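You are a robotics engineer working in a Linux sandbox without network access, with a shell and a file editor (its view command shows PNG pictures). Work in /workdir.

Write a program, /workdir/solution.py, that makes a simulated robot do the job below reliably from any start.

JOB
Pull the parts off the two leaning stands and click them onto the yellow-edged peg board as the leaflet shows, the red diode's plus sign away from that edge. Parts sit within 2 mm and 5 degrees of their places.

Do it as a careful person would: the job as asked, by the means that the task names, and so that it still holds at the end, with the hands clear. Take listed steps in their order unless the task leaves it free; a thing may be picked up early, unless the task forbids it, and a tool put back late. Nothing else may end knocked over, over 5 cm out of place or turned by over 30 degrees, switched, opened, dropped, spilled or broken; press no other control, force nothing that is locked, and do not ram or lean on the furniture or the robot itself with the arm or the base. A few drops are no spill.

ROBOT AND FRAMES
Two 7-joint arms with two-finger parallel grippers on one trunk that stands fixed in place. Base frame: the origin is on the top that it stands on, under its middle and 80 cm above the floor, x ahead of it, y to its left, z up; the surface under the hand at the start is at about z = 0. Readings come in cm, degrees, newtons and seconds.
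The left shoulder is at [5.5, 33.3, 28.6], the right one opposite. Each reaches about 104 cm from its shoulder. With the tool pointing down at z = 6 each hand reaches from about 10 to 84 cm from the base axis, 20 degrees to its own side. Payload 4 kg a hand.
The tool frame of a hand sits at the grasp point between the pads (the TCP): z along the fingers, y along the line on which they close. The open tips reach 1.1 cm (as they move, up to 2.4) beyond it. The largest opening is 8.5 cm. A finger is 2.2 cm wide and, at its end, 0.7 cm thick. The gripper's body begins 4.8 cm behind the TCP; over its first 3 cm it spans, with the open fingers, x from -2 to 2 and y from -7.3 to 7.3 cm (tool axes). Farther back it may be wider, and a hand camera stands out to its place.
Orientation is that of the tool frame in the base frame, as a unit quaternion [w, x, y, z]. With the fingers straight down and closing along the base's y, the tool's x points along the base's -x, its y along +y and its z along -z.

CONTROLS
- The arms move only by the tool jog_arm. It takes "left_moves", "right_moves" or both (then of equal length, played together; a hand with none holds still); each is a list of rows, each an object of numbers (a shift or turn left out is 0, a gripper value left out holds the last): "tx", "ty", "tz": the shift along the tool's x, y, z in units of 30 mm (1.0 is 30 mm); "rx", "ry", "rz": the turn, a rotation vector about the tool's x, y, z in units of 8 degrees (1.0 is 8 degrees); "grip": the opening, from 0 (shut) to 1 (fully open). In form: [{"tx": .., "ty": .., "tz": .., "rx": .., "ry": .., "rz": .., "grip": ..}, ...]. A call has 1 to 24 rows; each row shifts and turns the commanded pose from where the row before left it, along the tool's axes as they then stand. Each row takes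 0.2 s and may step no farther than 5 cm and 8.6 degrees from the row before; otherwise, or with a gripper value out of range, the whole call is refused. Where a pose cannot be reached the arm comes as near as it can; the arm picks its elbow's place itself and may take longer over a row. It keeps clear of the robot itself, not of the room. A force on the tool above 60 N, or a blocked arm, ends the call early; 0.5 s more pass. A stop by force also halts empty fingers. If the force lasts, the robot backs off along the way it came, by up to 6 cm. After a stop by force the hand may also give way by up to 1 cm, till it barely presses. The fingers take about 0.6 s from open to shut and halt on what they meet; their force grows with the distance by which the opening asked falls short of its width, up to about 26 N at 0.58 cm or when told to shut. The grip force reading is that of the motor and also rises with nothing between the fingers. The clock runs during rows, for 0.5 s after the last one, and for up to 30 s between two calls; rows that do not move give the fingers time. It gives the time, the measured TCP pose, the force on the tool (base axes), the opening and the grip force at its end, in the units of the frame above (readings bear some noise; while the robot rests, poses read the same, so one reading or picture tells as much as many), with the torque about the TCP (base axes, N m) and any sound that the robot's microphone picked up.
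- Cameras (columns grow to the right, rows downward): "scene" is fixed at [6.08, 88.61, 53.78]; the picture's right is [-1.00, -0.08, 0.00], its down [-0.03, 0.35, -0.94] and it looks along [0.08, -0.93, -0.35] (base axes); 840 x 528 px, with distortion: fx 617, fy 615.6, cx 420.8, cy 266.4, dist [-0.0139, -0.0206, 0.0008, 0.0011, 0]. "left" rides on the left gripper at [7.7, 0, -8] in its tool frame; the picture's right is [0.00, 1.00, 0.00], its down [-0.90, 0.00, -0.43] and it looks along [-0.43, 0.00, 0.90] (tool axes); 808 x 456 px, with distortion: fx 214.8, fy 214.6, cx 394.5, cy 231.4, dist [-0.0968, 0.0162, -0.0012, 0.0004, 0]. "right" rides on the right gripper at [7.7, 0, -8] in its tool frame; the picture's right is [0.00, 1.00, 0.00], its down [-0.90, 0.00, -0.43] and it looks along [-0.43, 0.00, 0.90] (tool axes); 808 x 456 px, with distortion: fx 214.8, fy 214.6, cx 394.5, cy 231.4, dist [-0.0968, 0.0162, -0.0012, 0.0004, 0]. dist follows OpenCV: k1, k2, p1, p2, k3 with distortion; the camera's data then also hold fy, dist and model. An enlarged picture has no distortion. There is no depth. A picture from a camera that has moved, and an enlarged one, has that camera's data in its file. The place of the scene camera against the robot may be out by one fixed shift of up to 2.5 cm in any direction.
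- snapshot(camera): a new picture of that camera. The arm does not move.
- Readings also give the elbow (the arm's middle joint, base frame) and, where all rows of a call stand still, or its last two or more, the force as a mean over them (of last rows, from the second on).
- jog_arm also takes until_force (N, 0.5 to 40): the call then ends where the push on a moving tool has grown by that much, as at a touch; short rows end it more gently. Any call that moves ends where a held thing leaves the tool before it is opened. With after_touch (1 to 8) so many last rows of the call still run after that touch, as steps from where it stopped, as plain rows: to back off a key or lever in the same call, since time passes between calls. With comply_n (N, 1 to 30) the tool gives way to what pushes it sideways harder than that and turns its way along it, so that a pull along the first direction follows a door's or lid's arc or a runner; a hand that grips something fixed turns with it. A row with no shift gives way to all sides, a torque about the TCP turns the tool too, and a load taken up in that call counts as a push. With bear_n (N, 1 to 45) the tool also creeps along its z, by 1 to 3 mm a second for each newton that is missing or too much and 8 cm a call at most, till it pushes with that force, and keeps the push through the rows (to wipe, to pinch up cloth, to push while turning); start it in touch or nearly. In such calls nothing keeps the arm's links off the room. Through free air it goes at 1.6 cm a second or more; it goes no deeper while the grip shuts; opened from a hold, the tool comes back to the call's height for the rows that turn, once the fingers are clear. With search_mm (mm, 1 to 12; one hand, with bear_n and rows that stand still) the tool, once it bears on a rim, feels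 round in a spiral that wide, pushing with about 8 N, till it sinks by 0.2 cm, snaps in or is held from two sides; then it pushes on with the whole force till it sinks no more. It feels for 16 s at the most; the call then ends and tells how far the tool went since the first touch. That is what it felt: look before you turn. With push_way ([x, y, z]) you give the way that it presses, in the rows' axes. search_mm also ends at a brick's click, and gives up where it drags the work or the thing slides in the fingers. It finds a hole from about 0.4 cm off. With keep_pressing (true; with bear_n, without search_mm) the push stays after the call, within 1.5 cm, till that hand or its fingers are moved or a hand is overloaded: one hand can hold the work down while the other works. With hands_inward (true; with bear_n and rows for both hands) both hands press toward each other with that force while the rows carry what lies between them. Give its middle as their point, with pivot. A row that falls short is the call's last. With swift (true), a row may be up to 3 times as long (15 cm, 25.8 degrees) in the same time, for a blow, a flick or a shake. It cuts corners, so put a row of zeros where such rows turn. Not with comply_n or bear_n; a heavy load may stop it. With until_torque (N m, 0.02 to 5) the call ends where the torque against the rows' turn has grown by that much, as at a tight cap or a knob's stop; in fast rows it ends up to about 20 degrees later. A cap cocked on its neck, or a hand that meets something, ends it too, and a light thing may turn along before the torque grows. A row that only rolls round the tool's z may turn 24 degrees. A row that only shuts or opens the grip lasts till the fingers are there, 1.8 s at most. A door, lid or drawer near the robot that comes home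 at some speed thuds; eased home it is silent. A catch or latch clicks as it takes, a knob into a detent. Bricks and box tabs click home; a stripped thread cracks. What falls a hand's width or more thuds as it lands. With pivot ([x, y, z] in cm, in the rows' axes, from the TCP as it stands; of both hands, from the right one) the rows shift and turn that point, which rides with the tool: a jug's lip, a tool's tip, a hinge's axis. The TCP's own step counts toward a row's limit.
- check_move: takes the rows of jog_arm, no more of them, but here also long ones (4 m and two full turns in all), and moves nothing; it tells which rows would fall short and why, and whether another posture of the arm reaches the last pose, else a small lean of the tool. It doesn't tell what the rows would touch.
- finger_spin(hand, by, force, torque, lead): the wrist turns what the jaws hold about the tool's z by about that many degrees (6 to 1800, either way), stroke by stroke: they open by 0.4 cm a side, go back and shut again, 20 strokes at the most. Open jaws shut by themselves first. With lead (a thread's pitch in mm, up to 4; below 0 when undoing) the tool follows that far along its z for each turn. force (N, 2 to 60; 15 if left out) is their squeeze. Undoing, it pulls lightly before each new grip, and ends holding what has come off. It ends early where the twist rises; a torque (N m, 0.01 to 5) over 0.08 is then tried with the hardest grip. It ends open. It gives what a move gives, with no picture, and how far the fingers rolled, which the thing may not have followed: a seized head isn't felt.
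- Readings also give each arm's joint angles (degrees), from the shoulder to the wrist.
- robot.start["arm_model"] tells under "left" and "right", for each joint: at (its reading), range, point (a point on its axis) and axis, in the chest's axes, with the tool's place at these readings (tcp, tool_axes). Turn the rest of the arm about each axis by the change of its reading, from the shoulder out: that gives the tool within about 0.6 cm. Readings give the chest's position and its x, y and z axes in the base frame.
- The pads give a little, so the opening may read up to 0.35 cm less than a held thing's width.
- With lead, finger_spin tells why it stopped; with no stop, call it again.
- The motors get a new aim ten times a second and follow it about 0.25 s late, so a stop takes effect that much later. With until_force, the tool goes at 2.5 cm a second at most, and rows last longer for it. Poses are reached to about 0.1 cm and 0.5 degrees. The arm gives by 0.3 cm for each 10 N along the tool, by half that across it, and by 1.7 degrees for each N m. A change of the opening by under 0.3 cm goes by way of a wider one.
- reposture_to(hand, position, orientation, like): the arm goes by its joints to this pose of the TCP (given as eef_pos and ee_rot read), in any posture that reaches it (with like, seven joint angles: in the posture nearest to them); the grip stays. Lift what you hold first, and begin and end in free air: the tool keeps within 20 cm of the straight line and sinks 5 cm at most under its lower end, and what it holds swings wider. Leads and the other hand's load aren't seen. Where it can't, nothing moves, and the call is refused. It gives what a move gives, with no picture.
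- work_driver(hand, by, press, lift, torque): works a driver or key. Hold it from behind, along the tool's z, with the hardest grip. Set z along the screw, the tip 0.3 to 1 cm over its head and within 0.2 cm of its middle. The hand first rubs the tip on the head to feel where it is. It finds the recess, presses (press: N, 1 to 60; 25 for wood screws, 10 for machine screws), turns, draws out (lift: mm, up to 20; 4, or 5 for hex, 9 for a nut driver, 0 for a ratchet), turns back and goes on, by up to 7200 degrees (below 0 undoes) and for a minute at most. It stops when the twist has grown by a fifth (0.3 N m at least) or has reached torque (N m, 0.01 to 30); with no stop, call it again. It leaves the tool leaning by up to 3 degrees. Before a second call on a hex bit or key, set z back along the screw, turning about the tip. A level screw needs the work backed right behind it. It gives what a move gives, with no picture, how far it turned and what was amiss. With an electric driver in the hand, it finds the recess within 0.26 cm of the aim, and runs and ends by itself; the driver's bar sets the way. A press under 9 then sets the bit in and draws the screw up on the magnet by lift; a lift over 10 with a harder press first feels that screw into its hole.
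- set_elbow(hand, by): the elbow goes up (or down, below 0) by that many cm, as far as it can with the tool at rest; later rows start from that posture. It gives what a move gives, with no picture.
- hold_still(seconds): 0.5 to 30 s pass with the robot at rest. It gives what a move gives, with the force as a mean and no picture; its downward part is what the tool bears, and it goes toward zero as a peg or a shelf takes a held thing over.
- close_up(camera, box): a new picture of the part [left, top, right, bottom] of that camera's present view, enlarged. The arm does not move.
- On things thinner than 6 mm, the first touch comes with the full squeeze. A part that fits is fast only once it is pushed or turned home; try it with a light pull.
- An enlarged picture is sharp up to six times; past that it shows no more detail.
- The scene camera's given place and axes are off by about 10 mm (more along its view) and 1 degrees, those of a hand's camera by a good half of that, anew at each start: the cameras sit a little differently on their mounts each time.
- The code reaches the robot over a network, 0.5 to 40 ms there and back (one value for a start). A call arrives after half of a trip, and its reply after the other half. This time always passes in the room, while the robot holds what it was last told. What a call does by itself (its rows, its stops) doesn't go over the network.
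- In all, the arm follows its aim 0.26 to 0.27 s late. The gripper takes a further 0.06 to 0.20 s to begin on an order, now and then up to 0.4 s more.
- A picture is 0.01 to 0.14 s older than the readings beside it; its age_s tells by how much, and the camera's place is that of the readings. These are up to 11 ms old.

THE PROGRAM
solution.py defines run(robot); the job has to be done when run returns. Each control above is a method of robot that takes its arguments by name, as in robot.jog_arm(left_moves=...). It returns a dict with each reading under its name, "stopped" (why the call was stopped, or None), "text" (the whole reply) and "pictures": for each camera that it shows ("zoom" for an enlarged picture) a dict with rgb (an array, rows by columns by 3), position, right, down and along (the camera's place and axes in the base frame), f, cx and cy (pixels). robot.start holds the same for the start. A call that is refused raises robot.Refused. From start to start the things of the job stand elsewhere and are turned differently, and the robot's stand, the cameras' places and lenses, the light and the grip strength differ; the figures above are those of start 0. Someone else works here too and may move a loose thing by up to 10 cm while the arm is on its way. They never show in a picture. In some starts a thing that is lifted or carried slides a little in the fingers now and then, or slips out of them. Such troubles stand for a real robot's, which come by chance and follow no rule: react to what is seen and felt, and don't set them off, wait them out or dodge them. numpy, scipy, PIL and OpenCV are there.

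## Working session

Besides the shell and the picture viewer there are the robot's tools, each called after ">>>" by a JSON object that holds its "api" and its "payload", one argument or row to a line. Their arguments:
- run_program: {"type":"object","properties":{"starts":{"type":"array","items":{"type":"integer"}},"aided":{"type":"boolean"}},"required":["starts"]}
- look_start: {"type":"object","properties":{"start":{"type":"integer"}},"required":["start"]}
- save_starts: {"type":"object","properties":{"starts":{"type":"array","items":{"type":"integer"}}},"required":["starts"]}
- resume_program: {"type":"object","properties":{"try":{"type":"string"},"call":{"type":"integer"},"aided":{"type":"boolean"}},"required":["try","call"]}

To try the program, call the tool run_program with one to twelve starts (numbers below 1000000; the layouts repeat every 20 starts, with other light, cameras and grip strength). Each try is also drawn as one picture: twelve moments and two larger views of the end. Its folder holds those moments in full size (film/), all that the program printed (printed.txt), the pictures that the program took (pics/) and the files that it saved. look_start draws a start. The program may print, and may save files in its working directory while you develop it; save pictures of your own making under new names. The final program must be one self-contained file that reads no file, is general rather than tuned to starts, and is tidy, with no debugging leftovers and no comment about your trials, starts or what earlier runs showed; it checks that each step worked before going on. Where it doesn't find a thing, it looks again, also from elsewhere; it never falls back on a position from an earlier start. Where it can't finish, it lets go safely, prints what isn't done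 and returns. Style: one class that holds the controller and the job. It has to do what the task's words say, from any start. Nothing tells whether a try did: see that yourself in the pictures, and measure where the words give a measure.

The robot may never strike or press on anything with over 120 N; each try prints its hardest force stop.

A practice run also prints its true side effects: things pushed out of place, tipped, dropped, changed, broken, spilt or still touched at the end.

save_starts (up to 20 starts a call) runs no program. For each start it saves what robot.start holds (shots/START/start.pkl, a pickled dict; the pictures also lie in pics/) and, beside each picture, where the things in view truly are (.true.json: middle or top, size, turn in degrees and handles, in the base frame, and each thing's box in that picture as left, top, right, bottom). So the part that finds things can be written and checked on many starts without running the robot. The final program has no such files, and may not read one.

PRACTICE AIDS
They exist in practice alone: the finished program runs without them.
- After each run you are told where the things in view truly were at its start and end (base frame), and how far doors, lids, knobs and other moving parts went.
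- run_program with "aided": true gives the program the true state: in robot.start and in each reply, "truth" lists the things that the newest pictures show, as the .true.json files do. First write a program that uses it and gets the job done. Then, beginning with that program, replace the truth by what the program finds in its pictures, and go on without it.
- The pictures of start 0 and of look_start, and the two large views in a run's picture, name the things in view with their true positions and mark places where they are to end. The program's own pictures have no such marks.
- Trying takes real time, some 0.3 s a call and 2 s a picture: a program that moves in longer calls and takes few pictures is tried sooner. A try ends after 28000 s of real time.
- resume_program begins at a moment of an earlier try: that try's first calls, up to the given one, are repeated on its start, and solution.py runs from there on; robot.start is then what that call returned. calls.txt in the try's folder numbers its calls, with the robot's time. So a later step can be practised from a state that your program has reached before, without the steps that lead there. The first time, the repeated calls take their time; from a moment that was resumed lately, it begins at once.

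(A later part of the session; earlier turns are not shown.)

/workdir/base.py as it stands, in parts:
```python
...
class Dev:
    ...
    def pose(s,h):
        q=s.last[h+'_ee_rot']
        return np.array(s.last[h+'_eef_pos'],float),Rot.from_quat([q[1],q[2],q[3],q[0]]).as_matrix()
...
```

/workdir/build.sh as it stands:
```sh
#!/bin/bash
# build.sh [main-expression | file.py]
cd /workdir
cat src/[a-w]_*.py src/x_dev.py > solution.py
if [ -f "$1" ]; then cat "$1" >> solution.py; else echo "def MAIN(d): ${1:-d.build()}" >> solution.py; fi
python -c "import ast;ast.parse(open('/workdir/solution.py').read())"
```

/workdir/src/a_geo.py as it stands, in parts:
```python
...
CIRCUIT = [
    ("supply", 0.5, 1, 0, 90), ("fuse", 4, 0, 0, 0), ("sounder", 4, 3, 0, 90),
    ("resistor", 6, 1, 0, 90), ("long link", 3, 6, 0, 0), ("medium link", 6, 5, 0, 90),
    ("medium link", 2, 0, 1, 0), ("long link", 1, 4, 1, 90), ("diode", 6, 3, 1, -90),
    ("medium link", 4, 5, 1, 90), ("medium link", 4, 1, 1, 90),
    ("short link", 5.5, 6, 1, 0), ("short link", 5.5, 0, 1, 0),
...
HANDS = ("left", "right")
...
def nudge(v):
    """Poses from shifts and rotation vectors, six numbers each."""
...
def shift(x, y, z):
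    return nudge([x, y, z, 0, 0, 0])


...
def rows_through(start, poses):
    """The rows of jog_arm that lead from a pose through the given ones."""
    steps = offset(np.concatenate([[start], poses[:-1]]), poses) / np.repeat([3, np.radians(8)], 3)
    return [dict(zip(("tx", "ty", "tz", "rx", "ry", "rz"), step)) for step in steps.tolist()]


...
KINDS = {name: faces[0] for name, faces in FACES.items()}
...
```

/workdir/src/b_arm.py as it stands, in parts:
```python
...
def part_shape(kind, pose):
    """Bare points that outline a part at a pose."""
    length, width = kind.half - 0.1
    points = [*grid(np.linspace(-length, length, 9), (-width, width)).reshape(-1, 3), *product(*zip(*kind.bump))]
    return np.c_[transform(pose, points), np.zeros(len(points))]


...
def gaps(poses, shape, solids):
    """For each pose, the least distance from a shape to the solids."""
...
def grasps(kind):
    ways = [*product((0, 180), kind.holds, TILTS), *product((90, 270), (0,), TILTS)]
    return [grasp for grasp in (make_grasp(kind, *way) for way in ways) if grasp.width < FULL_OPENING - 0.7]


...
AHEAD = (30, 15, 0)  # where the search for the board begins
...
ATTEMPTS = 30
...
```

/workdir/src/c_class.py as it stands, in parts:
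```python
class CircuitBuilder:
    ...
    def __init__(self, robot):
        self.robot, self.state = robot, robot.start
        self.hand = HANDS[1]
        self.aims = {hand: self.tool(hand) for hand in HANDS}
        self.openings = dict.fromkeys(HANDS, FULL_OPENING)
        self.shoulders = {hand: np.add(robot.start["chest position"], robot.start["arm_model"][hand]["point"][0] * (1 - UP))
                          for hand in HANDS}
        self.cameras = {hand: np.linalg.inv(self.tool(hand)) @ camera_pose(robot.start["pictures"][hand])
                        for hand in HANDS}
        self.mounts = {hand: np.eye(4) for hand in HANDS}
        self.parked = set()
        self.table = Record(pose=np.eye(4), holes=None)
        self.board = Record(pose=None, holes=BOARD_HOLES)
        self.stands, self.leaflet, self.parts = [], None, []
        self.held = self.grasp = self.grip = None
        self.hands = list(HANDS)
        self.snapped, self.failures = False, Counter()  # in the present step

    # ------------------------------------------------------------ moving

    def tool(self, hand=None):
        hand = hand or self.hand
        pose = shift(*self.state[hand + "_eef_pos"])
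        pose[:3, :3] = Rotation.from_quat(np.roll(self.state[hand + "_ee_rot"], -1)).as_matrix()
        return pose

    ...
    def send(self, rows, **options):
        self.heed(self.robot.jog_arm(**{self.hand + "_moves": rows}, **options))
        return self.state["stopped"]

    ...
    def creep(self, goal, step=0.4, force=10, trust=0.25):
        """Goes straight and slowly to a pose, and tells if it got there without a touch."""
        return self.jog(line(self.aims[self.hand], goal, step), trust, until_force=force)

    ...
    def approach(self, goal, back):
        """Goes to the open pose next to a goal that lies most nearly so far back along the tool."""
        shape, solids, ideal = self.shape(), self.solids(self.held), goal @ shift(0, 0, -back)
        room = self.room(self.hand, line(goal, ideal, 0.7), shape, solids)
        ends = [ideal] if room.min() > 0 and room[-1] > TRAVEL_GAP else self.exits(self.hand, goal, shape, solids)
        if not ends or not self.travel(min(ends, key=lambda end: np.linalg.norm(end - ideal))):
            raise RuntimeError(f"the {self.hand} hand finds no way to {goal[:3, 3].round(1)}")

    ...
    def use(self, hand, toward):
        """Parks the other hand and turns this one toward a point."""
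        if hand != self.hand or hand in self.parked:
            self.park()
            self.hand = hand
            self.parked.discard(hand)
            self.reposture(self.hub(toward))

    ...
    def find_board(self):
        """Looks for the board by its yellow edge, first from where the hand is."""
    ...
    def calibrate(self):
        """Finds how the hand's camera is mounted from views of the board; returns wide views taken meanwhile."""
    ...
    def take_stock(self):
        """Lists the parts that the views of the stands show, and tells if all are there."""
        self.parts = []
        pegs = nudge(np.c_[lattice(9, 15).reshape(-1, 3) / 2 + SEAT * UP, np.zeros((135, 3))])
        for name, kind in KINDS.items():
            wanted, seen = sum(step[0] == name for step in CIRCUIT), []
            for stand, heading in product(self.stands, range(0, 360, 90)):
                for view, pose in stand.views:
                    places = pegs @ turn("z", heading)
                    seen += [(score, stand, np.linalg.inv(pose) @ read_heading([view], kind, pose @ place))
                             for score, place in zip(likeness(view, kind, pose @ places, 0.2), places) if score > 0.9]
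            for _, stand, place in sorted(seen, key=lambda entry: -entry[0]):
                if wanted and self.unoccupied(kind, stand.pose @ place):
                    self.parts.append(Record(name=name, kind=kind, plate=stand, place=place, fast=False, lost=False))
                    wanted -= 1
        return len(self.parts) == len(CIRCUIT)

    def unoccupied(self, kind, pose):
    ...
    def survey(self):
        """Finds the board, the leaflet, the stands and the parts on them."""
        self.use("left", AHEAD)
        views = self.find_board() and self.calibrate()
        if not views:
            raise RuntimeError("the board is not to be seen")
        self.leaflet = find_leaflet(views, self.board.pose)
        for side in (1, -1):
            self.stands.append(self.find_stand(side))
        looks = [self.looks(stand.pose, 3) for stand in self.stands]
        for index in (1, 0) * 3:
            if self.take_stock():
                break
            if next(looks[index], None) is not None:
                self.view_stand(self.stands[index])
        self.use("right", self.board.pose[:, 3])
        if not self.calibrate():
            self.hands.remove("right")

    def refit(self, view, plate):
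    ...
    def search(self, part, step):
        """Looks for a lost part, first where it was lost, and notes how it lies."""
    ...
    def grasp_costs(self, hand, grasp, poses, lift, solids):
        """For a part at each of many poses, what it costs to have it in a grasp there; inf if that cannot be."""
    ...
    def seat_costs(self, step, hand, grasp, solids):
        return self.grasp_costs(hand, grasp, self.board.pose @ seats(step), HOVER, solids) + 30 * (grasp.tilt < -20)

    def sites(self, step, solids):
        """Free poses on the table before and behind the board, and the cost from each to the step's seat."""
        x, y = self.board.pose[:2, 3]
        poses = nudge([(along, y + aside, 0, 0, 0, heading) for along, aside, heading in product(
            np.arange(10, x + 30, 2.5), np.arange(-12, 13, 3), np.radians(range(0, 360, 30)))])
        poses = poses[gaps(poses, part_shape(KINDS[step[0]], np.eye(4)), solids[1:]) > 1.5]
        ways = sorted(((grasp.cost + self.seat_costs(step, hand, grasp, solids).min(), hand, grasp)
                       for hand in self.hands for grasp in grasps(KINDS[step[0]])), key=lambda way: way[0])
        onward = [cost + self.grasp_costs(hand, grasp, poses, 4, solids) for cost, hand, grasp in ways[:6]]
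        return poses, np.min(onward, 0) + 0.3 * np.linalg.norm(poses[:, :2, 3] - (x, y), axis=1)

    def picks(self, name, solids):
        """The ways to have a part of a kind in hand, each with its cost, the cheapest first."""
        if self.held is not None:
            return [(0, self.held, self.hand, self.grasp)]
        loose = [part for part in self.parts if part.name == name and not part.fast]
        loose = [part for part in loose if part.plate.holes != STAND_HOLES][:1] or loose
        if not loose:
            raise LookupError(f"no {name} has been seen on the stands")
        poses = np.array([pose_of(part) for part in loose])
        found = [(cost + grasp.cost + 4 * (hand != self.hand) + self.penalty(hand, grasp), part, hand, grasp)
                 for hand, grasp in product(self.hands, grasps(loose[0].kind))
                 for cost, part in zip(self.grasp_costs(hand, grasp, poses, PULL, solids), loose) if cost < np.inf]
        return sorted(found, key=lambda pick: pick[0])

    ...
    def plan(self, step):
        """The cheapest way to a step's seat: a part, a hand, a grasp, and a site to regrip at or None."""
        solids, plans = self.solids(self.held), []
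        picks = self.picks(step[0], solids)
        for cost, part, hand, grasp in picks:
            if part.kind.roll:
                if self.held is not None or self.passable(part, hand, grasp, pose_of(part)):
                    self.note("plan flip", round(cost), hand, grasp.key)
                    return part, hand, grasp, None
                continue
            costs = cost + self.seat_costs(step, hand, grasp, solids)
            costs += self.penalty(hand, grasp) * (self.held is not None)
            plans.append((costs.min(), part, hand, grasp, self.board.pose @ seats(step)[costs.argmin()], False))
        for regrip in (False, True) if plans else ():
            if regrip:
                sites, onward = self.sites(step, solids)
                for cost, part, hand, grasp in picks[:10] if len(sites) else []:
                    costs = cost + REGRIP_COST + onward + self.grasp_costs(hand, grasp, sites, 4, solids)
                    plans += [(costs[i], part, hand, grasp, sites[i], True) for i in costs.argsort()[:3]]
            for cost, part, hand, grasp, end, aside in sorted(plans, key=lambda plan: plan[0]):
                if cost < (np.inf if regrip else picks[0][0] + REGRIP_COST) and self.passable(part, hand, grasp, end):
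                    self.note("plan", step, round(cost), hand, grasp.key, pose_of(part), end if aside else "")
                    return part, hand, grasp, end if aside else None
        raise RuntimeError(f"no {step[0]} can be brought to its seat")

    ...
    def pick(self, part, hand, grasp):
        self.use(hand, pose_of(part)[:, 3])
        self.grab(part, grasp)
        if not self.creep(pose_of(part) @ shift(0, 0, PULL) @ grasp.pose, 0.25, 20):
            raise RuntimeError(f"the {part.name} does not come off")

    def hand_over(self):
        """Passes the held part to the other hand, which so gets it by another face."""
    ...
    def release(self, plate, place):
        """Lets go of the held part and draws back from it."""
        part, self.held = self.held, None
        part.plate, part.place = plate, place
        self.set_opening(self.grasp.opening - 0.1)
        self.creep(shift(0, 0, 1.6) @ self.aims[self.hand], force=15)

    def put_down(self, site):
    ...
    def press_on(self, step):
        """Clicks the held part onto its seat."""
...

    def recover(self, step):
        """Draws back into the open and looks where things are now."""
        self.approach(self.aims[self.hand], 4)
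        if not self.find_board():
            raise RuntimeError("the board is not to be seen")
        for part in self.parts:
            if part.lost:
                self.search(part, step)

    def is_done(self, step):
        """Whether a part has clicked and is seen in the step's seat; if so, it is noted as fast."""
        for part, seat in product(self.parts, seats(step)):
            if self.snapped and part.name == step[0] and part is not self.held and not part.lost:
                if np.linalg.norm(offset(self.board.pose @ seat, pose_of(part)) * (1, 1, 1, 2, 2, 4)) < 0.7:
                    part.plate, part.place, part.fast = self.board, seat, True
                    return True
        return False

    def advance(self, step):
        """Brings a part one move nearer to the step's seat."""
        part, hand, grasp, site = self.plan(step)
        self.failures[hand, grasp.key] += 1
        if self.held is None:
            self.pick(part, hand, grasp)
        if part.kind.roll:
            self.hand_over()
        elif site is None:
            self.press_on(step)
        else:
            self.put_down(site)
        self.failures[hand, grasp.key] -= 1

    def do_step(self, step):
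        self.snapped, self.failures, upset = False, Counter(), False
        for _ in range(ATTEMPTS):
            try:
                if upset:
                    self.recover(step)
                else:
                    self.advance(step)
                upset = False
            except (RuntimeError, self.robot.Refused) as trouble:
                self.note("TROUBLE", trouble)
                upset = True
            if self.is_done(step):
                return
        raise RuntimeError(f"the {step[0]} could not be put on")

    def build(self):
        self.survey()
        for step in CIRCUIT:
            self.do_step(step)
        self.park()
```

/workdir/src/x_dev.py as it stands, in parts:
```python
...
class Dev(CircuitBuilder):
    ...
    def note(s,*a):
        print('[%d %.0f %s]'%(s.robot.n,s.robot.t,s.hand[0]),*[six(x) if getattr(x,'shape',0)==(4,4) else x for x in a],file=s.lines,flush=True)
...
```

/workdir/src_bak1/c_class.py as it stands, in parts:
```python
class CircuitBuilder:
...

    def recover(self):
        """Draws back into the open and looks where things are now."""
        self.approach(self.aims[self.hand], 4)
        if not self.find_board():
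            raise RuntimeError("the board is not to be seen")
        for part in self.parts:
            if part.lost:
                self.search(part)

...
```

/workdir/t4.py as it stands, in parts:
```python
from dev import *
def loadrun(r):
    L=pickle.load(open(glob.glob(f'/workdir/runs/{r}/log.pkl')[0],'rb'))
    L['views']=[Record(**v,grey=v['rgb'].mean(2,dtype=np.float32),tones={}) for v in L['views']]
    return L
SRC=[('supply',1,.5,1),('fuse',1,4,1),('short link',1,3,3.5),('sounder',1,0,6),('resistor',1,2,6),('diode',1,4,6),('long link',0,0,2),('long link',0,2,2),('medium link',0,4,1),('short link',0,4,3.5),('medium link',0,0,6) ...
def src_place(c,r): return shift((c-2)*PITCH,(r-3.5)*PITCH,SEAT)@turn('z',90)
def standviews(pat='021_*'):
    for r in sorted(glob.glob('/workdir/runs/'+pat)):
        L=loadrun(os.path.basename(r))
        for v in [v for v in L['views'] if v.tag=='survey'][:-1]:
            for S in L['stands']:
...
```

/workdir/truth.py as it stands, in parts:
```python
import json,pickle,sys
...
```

```bash
cd /workdir; cat e4.py; cat lg.sh; cat off.py; cat dev.py; ls runs | tail -20
```

```text
def stage1(d,at):
    for _ in d.looks(at,3):
        d.snapshot();d.zoom(at,(15,15))
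def stage2(d,at):
    for _ in d.looks(at,3):
        d.zoom(at,(7.5,7.5))
def MAIN(d):
    d.survey()
    seed=int(d.board.pose[0,3]*1000);rng=np.random.default_rng(seed)
    k=int(rng.choice([0,0,2,4,5,6]));d.note('k',k)
    for step in CIRCUIT[:k]: d.do_step(step)
    known={}
    for step in CIRCUIT[k:k+9]:
        part=None
        try:
            part,hand,g,site=d.plan(step);d.pick(part,hand,g)
            seat=seats(step)[d.seat_costs(step,hand,g,d.solids(part)).argmin()]
            goal=(d.board.pose@seat if site is None else site)@shift(0,0,HOVER+rng.uniform(.5,3))@g.pose
            legs=next(d.routes(d.aims[hand],goal));u=rng.uniform()
            way=np.concatenate(legs)
            n=int(len(legs[0])*rng.uniform()) if u<.2 else len(way) if u>.75 else len(legs[0])+int(len(legs[1])*rng.uniform())
            rows=rows_through(d.aims[hand],way[:n+1])
            for r in rows[-2:]: r['grip']=min(1,(g.width+1)/8.5)
            d.held=None
            for i in range(0,len(rows),24): d.send(rows[i:i+24])
            d.aims[hand]=d.tool();at=d.tool()@d.grip
            d.note('drop',part.name,at);d.parts=[p for p in d.parts if p is not part];d.openings[hand]=0;d.set_opening(min(8.5,g.width+1.5))
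            d.approach(d.aims[hand],4);d.set_opening(0)
            n0=len(d.views);stage1(d,shift(*at[:2,3],2))
            T=[t for v in d.views[n0:] for t in v['truth'] or [] if t['name'].startswith(part.name)]
            old=[(p.plate.pose@p.place)[:3,3] for p in d.parts if p.name==part.name]+known.get(part.name,[])
            T=[t for t in T if all(np.linalg.norm(np.subtract(t['centre'],o))>1.2 for o in old)]
            d.note('landed',T[:1])
            for v in d.views[n0:]: v.update(case=n0,name=part.name,at=at,true=T[0] if T else None)
            if T:
                t=T[0];known.setdefault(part.name,[]).append(t['centre']);n1=len(d.views)
                P=shift(*t['centre'])
                if t['centre'][2]>4: P=P@turn('z',-90)@turn('x',38)
                stage2(d,P)
                for v in d.views[n1:]: v.update(case=n0,name=part.name,at=at,true=t)
        except (RuntimeError,StopIteration) as e:
            d.note('TROUBLE',e)
            if d.held is not None: d.held=None;d.set_opening(8)
            d.parts=[p for p in d.parts if p is not part]
            try: d.approach(d.aims[d.hand],4)
            except RuntimeError: pass
#!/bin/bash
grep -v "follow.*\] \[\|touch'\]$" /workdir/runs/$1/log.txt | grep -v CHECK | grep -v "^  \|^Trace\|^$" | cut -c1-${2:-170}
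from t4 import *
import truth
class Stub:
    Refused=KeyError
    def __init__(s,start): s.start=start
class Off(CircuitBuilder):
    def __init__(s,n):
        st=pickle.load(open(f'shots/{n}/start.pkl','rb'));super().__init__(Stub(st));s.out=[];s.state=dict(st)
        t=truth.load(n);g=lambda n:[x for x in t if x['name']==n]
        b=g('yellow-edged peg board')[0];s.board.pose=shift(*b['centre'][:2],1.08)@turn('z',b['yaw'])@shift(0,.35,0)
        ll=sorted(g('long link'),key=lambda x:x['centre'][1])[0];r=g('resistor card')[0]
        s.stands=[Record(pose=shift(*x['centre'][:2],8.6)@turn('z',x['yaw'])@shift(dx,0,0)@turn('z',-90)@turn('x',38),holes=STAND_HOLES) for x,dx in((ll,3.75),(r,-5.05))]
        lf=g('leaflet');L=shift(*lf[0]['centre'][:2],0)@turn('z',lf[0]['yaw']) if lf else shift(max(b['centre'][0]+26,53),b['centre'][1],0)@turn('z',-90)
        s.leaflet=L@shift(0,-9.65,0)@turn('x',62)
        s.parts=[Record(name=n,plate=s.stands[si],place=src_place(c,r),fast=False,lost=False,failures=Counter()) for n,si,c,r in SRC]
        s.len=0;s.hubs=0;s.high=0
    def note(s,*a):
        if a[0]=='plan': s.cost=a[2]
        if a[0]=='TROUBLE': s.out.append('TROUBLE %s'%a[1])
    def find_board(s): return True
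    def at(s,T):
        s.aims[s.hand]=T;s.state[s.hand+'_joint angles']=joint_angles(s.shoulders[s.hand],T[None])[0]
    def tool(s,hand=None):
        return s.aims[hand or s.hand] if hasattr(s,'aims') else super().tool(hand)
    def reposture(s,g):
        s.at(g)
        if s.held: s.out.append('HUB!')
    def follow(s,goal):
        for legs in s.routes(s.aims[s.hand],goal):
            if s.held: s.high=max(s.high,max(l[:,2,3].max() for l in legs))
            s.at(goal);return True
        s.out.append('(nf)');return False
    def creep(s,goal,*a,**k): s.at(goal);return True
    def set_opening(s,o): s.openings[s.hand]=o
    def holding(s): return True
    def check_part(s,p): return True
    def check_grip(s,v): return True
    def zoom(s,*a): return None
    def refit(s,*a): s.snaps+=0;return True
    def settle(s,g): s.at(g)
    def press_on(s,step):
        c=s.creep
        def creep(goal,*a,**k): s.snaps+=1;return c(goal)
        s.creep=creep;super().press_on(step);s.creep=c
    def plan(s,step):
        part,hand,g,site=super().plan(step)
        s.out.append('%s:%s%s%d%s=%d%s'%(step[0][:3],hand[0],'L' if g.lengthwise else '',g.tilt,'o' if g.cost-max(.5*g.tilt,-1.2*g.tilt)>20 else '',s.cost,'' if site is None else '>T(%d,%d)'%tuple(site[:2,3])))
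        return part,hand,g,site
if __name__=='__main__':
  for n in map(int,sys.argv[1:]):
    t=time.time();o=Off(n)
    try:
        for step in CIRCUIT: o.do_step(step)
    except RuntimeError as e: o.out.append('FAIL '+str(e))
    print(n,' '.join(o.out),'high %.0f'%o.high,'%.0fs'%(time.time()-t),flush=True)
import pickle,glob,json,sys,os,time
src=''.join(open(f).read() for f in sorted(glob.glob('/workdir/src/[a-w]_*.py')))
exec(compile(src,'core','exec'))
from mont import mont
np.set_printoptions(precision=2,suppress=True,linewidth=200)
def mkview(pic,mount=np.eye(4)): return make_view(pic,mount)
def draw(view,items,zoom=1,crop=None):
    im=cv2.resize(view.rgb[...,::-1],None,fx=zoom,fy=zoom,interpolation=cv2.INTER_CUBIC)
    allp=[]
    for it in items:
        if it[0] in KINDS: P=transform(it[1],visible_edges(view,KINDS[it[0]],it[1])[0])
        else: P=transform(it[1],lattice(*it[0]).reshape(-1,3))
        px=(project(view,P)+.5)*zoom-.5;allp.append(px)
        for p in px:
            if abs(p).max()<1e4: cv2.circle(im,tuple(np.round(p*8).astype(int)),10 if it[0] in KINDS else 20,it[2] if len(it)>2 else (0,0,255),-1,cv2.LINE_AA,3)
    if crop:
        p=np.concatenate(allp);a=np.maximum(p.min(0)-crop,0).astype(int);b=(p.max(0)+crop).astype(int);im=im[a[1]:b[1],a[0]:b[0]]
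    return im
def six(T): 
    return np.r_[T[:3,3],Rotation.from_matrix(T[:3,:3]).as_euler('ZYX',degrees=True)]
def dv(a,b):
    v=offset(a,b);return np.r_[v[:3],np.degrees(v[3:])]
025_start20
025_start21
025_start23
025_start33
026_start27
026_start29
026_start31
026_start32
026_start34
026_start35
026_start36
026_start38
027_start40
027_start41
027_start42
027_start43
027_start45
027_start46
027_start48
027_start50
```

```bash
cd /workdir; python - <<'E'
import re
p='src/c_class.py';s=open(p).read()

s=s.replace('''        self.use("left", AHEAD)
        views = self.find_board() and self.calibrate()''','''        self.stands = []
        self.use("left", AHEAD)
        views = self.find_board() and self.calibrate()''')

s=s.replace('''                    wanted -= 1
        return len(self.parts) == len(CIRCUIT)
''','''                    wanted -= 1
        return len(self.parts) == len(CIRCUIT)
''')
s=s.replace('''        self.use("right", self.board.pose[:, 3])
        if not self.calibrate():
            self.hands.remove("right")
''','''        for name in (Counter(step[0] for step in CIRCUIT) - Counter(part.name for part in self.parts)).elements():
            self.parts.append(Record(name=name, kind=KINDS[name], plate=self.stands[0], place=np.eye(4),
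                                     fast=False, lost=True))
        self.use("right", self.board.pose[:, 3])
        self.hands = HANDS if self.calibrate() else HANDS[:1]
''')
s=s.replace('''        self.hands = list(HANDS)
''','''        self.hands = ()  # those whose cameras are calibrated
''')
s=s.replace('''        if not loose:
            raise LookupError(f"no {name} has been seen on the stands")
''','')
old=s[s.index('    def sites(self, step, solids):'):s.index('    def picks(self')]
new='''    def sites(self, kind, solids):
        """Poses for a part on the free table before and behind the board."""
        x, y = self.board.pose[:2, 3]
        poses = nudge([(along, y + aside, 0, 0, 0, heading) for along, aside, heading in product(
            np.arange(10, x + 30, 2.5), np.arange(-12, 13, 3), np.radians(range(0, 360, 30)))])
        return poses[gaps(poses, part_shape(kind, np.eye(4)), solids[1:]) > 1.5]

    def onward_costs(self, step, sites, solids):
        """What it costs to bring a part from each site to the step's seat."""
        ways = sorted(((grasp.cost + self.seat_costs(step, hand, grasp, solids).min(), hand, grasp)
                       for hand in self.hands for grasp in grasps(KINDS[step[0]])), key=lambda way: way[0])
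        onward = [cost + self.grasp_costs(hand, grasp, sites, 4, solids) for cost, hand, grasp in ways[:6]]
        return np.min(onward, 0) + 0.3 * np.linalg.norm((sites - self.board.pose)[:, :2, 3], axis=1)

'''
s=s.replace(old,new)
s=s.replace('''                sites, onward = self.sites(step, solids)
''','''                sites = self.sites(KINDS[step[0]], solids)
                onward = self.onward_costs(step, sites, solids)
''')
old=s[s.index('    def recover(self, step):'):s.index('    def is_done(')]
new='''    def recover(self):
        """Draws back into the open and looks where the board is now."""
        self.approach(self.aims[self.hand], 4)
        if not self.find_board():
            raise RuntimeError("the board is not to be seen")

'''
s=s.replace(old,new)
old=s[s.index('    def advance(self, step):'):]
new='''    def advance(self, step):
        """Brings a part one move nearer to the step's seat."""
        for part in self.parts:
            if part.lost and part.name == step[0]:
                return self.search(part, step)
        part, hand, grasp, site = self.plan(step)
        self.failures[hand, grasp.key] += 1
        if self.held is None:
            self.pick(part, hand, grasp)
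        if part.kind.roll:
            self.hand_over()
        elif site is None:
            self.press_on(step)
        else:
            self.put_down(site)
        self.failures[hand, grasp.key] -= 1

    def attempt(self, action, *arguments):
        """Does something that may go wrong, and tells if it went well."""
        try:
            action(*arguments)
        except (RuntimeError, self.robot.Refused) as trouble:
            self.note("TROUBLE", trouble)
            self.trouble = trouble
            return False
        return True

    def do_step(self, step):
        self.snapped, self.failures, well = False, Counter(), True
        for _ in range(ATTEMPTS):
            well = self.attempt(self.advance, step) if well else self.attempt(self.recover)
            if self.is_done(step):
                return
        raise RuntimeError(f"the {step[0]} could not be put on ({self.trouble})")

    def lay_aside(self):
        """Lays the held part on the free table or, failing that, on whatever is below it."""
        solids = self.solids(self.held)
        sites = self.sites(self.held.kind, solids)
        for index in self.grasp_costs(self.hand, self.grasp, sites, 4, solids).argsort()[:3]:
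            if self.held is not None:
                self.attempt(self.put_down, sites[index])
        if self.held is not None:
            self.creep(shift(0, 0, -self.tool()[2, 3]) @ self.aims[self.hand], force=4)
            self.release(self.table, self.tool() @ self.grip)

    def build(self):
        """Does the job, or else says what is left of it; either way the hands end empty and parked."""
        steps = list(CIRCUIT)
        try:
            if not any(self.attempt(self.survey) for _ in range(3)):
                raise self.trouble
            while steps:
                self.do_step(steps[0])
                steps.pop(0)
        except (RuntimeError, LookupError, self.robot.Refused) as trouble:
            print(f"Stopped: {trouble}. Not on the board: {', '.join(step[0] for step in steps)}.")
        if self.held is not None:
            self.attempt(self.lay_aside)
        self.attempt(self.park)
'''
s=s.replace(old,new)
s=s.replace('''        self.snapped, self.failures = False, Counter()  # in the present step
''','''        self.snapped, self.failures = False, Counter()  # in the present step
        self.trouble = None
''')
open(p,'w').write(s)
E
cat > e5.py <<'E'
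class Drop(Dev):
    P=0.5
    def do_step(s,step):
        if not hasattr(s,'rng'): s.rng=np.random.default_rng(int(s.board.pose[0,3]*1000))
        s.due=s.rng.uniform()<s.P; s.when=s.rng.choice([0,1,1,1,2])
        super().do_step(step)
    def jog(s,poses,trust=0.25,**o):
        f=sys._getframe(1)
        if s.held is not None and getattr(s,'due',0) and f.f_code.co_name=='follow' and f.f_locals['index']>=s.when:
            s.due=False
            rows=rows_through(s.aims[s.hand],poses[:s.rng.integers(len(poses))+1])
            for r in rows[-2:]: r['grip']=min(1,(s.grasp.width+1.2)/8.5)
            for i in range(0,len(rows),24): s.state=s.robot.jog_arm(**{s.hand+'_moves':rows[i:i+24]})
            s.note('DROP',s.held.name,s.tool()@s.grip)
            s.send([{'grip':0},{},{},{}])
        return super().jog(poses,trust,**o)
def MAIN(d):
    d.__class__=Drop
    d.build()
E
./build.sh e5.py; grep -n "LookupError" src/*.py
```

```text
src/c_class.py:456:        raise LookupError(f"the {part.name} is nowhere to be seen")
src/c_class.py:755:        except (RuntimeError, LookupError, self.robot.Refused) as trouble:
```

>>> {"api": "run_program", "payload": {
  "starts": [51,52,53],
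  "aided": true
}}

```text
start 51: the program ran to its end; ended at 1031 s after 565 calls; force stops 0; side effects: none; picture: runs/028_start51/film.png
truly, at the start (base frame, cm): yellow-edged peg board middle [29.0, 29.1, 0.8], turned -91.0 degrees; supply block middle [24.3, 57.9, 5.4], turned -98.0 degrees; fuse card middle [23.5, 48.2, 4.8], turned -8.0 degrees; sounder card middle [35.9, 57.8, 13.5], turned -8.0 degrees; resistor card middle [35.1, 52.3, 13.5], turned -8.0 degrees; long link middle [21.0, 14.4, 6.5], turned 4.0 degrees; medium link middle [29.8, 15.0, 13.4], turned 4.0 degrees; diode card middle [34.4, 46.7, 13.5], turned -8.0 degrees; long link middle [21.4, 8.8, 6.5], turned 4.0 degrees; medium link middle [30.2, 9.4, 13.4], turned 4.0 degrees; medium link middle [19.6, 3.1, 4.8], turned 4.0 degrees; medium link middle [30.6, 3.8, 13.4], turned 4.0 degrees; short link middle [29.3, 50.2, 9.1], turned -8.0 degrees; short link middle [25.1, 3.4, 9.1], turned 4.0 degrees; red diode module middle [59.3, -11.4, 15.3], turned 180.0 degrees; module stand middle [30.1, 52.9, 7.8], turned -98.0 degrees
truly, at the end (base frame, cm): yellow-edged peg board middle [29.1, 29.1, 0.8], turned -91.0 degrees; supply block middle [23.9, 36.2, 2.5], turned -91.0 degrees; fuse card middle [20.9, 26.4, 1.7], turned -91.0 degrees; sounder card middle [29.3, 26.3, 1.8], turned -1.0 degrees; resistor card middle [23.6, 20.8, 1.8], turned -1.0 degrees; long link middle [37.8, 28.9, 1.7], turned -91.0 degrees; medium link middle [42.4, 17.1, 0.5], turned -90.0 degrees; diode card middle [34.4, 46.7, 13.5], turned -8.0 degrees; long link middle [21.4, 8.8, 6.5], turned 4.0 degrees; medium link middle [30.2, 9.4, 13.4], turned 4.0 degrees; medium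 link middle [19.6, 3.1, 4.8], turned 4.0 degrees; medium link middle [30.6, 3.8, 13.4], turned 4.0 degrees; short link middle [29.3, 50.2, 9.1], turned -9.0 degrees; short link middle [25.1, 3.4, 9.1], turned 4.0 degrees; fan middle [28.5, 75.6, 4.0], turned to -0.0 degrees (shut 0.0, open 360.0); three-stud link middle [25.7, 67.2, 1.6], turned -90.0 degrees
truly, parts that move: fan turns from 0 (shut) to 360 (open) degrees: -0 at the start, -0 to -0 on the way, -0 at the end; slide switch slides from 0 (shut) to 6 (open) mm: 0 at the start, 0 to 0 on the way, 0 at the end
Stopped: the medium link could not be put on (no medium link can be brought to its seat). Not on the board: medium link, medium link, long link, diode, medium link, medium link, short link, short link.

start 52: the program ran to its end; ended at 2267 s after 1147 calls; force stops 0; side effects: none; picture: runs/028_start52/film.png
truly, at the start (base frame, cm): yellow-edged peg board middle [35.8, 9.4, 0.8], turned -92.0 degrees; supply block middle [16.3, 33.3, 5.4], turned -89.0 degrees; fuse card middle [16.9, 23.5, 4.8], turned 1.0 degrees; sounder card middle [27.7, 34.9, 13.5], turned 1.0 degrees; resistor card middle [27.8, 29.3, 13.5], turned 1.0 degrees; long link middle [23.5, -10.4, 6.5], turned 8.0 degrees; medium link middle [32.3, -9.1, 13.4], turned 8.0 degrees; diode card middle [27.9, 23.7, 13.5], turned 1.0 degrees; long link middle [24.3, -15.9, 6.5], turned 8.0 degrees; medium link middle [33.1, -14.7, 13.4], turned 8.0 degrees; medium link middle [22.9, -21.8, 4.8], turned 8.0 degrees; medium link middle [33.8, -20.2, 13.4], turned 8.0 degrees; short link middle [22.4, 26.4, 9.1], turned 1.0 degrees; short link middle [28.4, -21.0, 9.1], turned 8.0 degrees;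 fan middle [33.5, 50.6, 4.0], turned to -0.0 degrees (shut 0.0, open 360.0); three-stud link middle [52.5, 43.0, 0.9], turned -93.0 degrees
truly, at the end (base frame, cm): yellow-edged peg board middle [35.8, 9.4, 0.8], turned -91.0 degrees; supply block middle [30.7, 16.5, 2.5], turned -91.0 degrees; fuse card middle [27.7, 6.8, 1.7], turned -91.0 degrees; sounder card middle [36.1, 6.5, 1.8], turned -2.0 degrees; resistor card middle [30.3, 1.1, 1.8], turned -1.0 degrees; long link middle [44.6, 9.1, 1.7], turned -92.0 degrees; medium link middle [41.5, 0.8, 1.7], turned -1.0 degrees; diode card middle [29.2, 9.8, 2.3], turned -88.0 degrees; long link middle [39.1, 14.9, 2.4], turned 179.0 degrees; medium link middle [27.8, 12.4, 2.4], turned 89.0 degrees; medium link middle [22.9, -21.8, 4.8], turned 8.0 degrees; medium link middle [33.8, -20.2, 13.4], turned 8.0 degrees; short link middle [28.4, -21.0, 9.1], turned 8.0 degrees; battery block middle [27.9, 63.2, 1.6], turned -90.0 degrees; fan switch module middle [25.1, 59.0, 1.6], turned -90.0 degrees; three-stud link middle [30.7, 59.0, 1.6], turned -90.0 degrees
truly, parts that move: fan turns from 0 (shut) to 360 (open) degrees: -0 at the start, -0 to -0 on the way, -0 at the end; fan switch slides from 0 (shut) to 6 (open) mm: 0 at the start, 0 to 0 on the way, 0 at the end; push button slides from 0 (shut) to 2 (open) mm: -0 at the start, -0 to -0 on the way, -0 at the end; speed knob turns from 0 (shut) to 180 (open) degrees: -0 at the start, -0 to -0 on the way, -0 at the end
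Stopped: the diode is nowhere to be seen. Not on the board: diode, medium link, medium link, short link, short link.

start 53: the program ran to its end; ended at 1701 s after 973 calls; force stops 0; side effects: none; picture: runs/028_start53/film.png
truly, at the start (base frame, cm): yellow-edged peg board middle [31.2, 8.0, 0.8], turned -84.0 degrees; supply block middle [28.8, 33.3, 5.4], turned -93.0 degrees; fuse card middle [28.9, 23.4, 4.8], turned -3.0 degrees; sounder card middle [40.4, 34.2, 13.5], turned -3.0 degrees; resistor card middle [40.1, 28.6, 13.5], turned -3.0 degrees; long link middle [34.0, -7.3, 6.5], turned -2.0 degrees; medium link middle [42.8, -7.5, 13.4], turned -2.0 degrees; diode card middle [39.9, 23.0, 13.5], turned -3.0 degrees; long link middle [33.8, -12.8, 6.5], turned -2.0 degrees; medium link middle [42.6, -13.1, 13.4], turned -2.0 degrees; medium link middle [31.5, -18.4, 4.8], turned -2.0 degrees; medium link middle [42.5, -18.7, 13.4], turned -2.0 degrees; short link middle [34.5, 26.0, 9.1], turned -3.0 degrees; short link middle [37.0, -18.5, 9.1], turned -2.0 degrees; module stand middle [35.0, 28.8, 7.8], turned -93.0 degrees; leaflet middle [61.4, 6.5, 13.3], turned -96.0 degrees
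truly, at the end (base frame, cm): yellow-edged peg board middle [31.4, 7.9, 0.8], turned -83.0 degrees; supply block middle [25.3, 14.2, 2.5], turned -83.0 degrees; fuse card middle [23.7, 4.1, 1.7], turned -81.0 degrees; sounder card middle [32.1, 5.1, 1.8], turned 7.0 degrees; resistor card middle [27.2, -1.1, 1.8], turned 7.0 degrees; long link middle [40.1, 8.9, 1.7], turned -83.0 degrees; medium link middle [38.3, 0.2, 1.7], turned -173.0 degrees; diode card middle [32.8, -0.4, 2.5], turned -173.0 degrees; long link middle [33.8, 13.8, 2.4], turned -173.0 degrees; medium link middle [23.1, 9.6, 2.4], turned -83.0 degrees; medium link middle [37.6, 5.8, 2.4], turned 7.0 degrees; medium link middle [26.5, 4.4, 2.4], turned -173.0 degrees; short link middle [40.9, 2.0, 2.4], turned -83.0 degrees; short link middle [24.3, -0.1, 2.4], turned -83.0 degrees; battery block middle [27.9, 63.2, 1.6], turned -90.0 degrees; fan switch module middle [25.1, 59.0, 1.6], turned -90.0 degrees
truly, parts that move: fan switch slides from 0 (shut) to 6 (open) mm: 0 at the start, 0 to 0 on the way, 0 at the end
```

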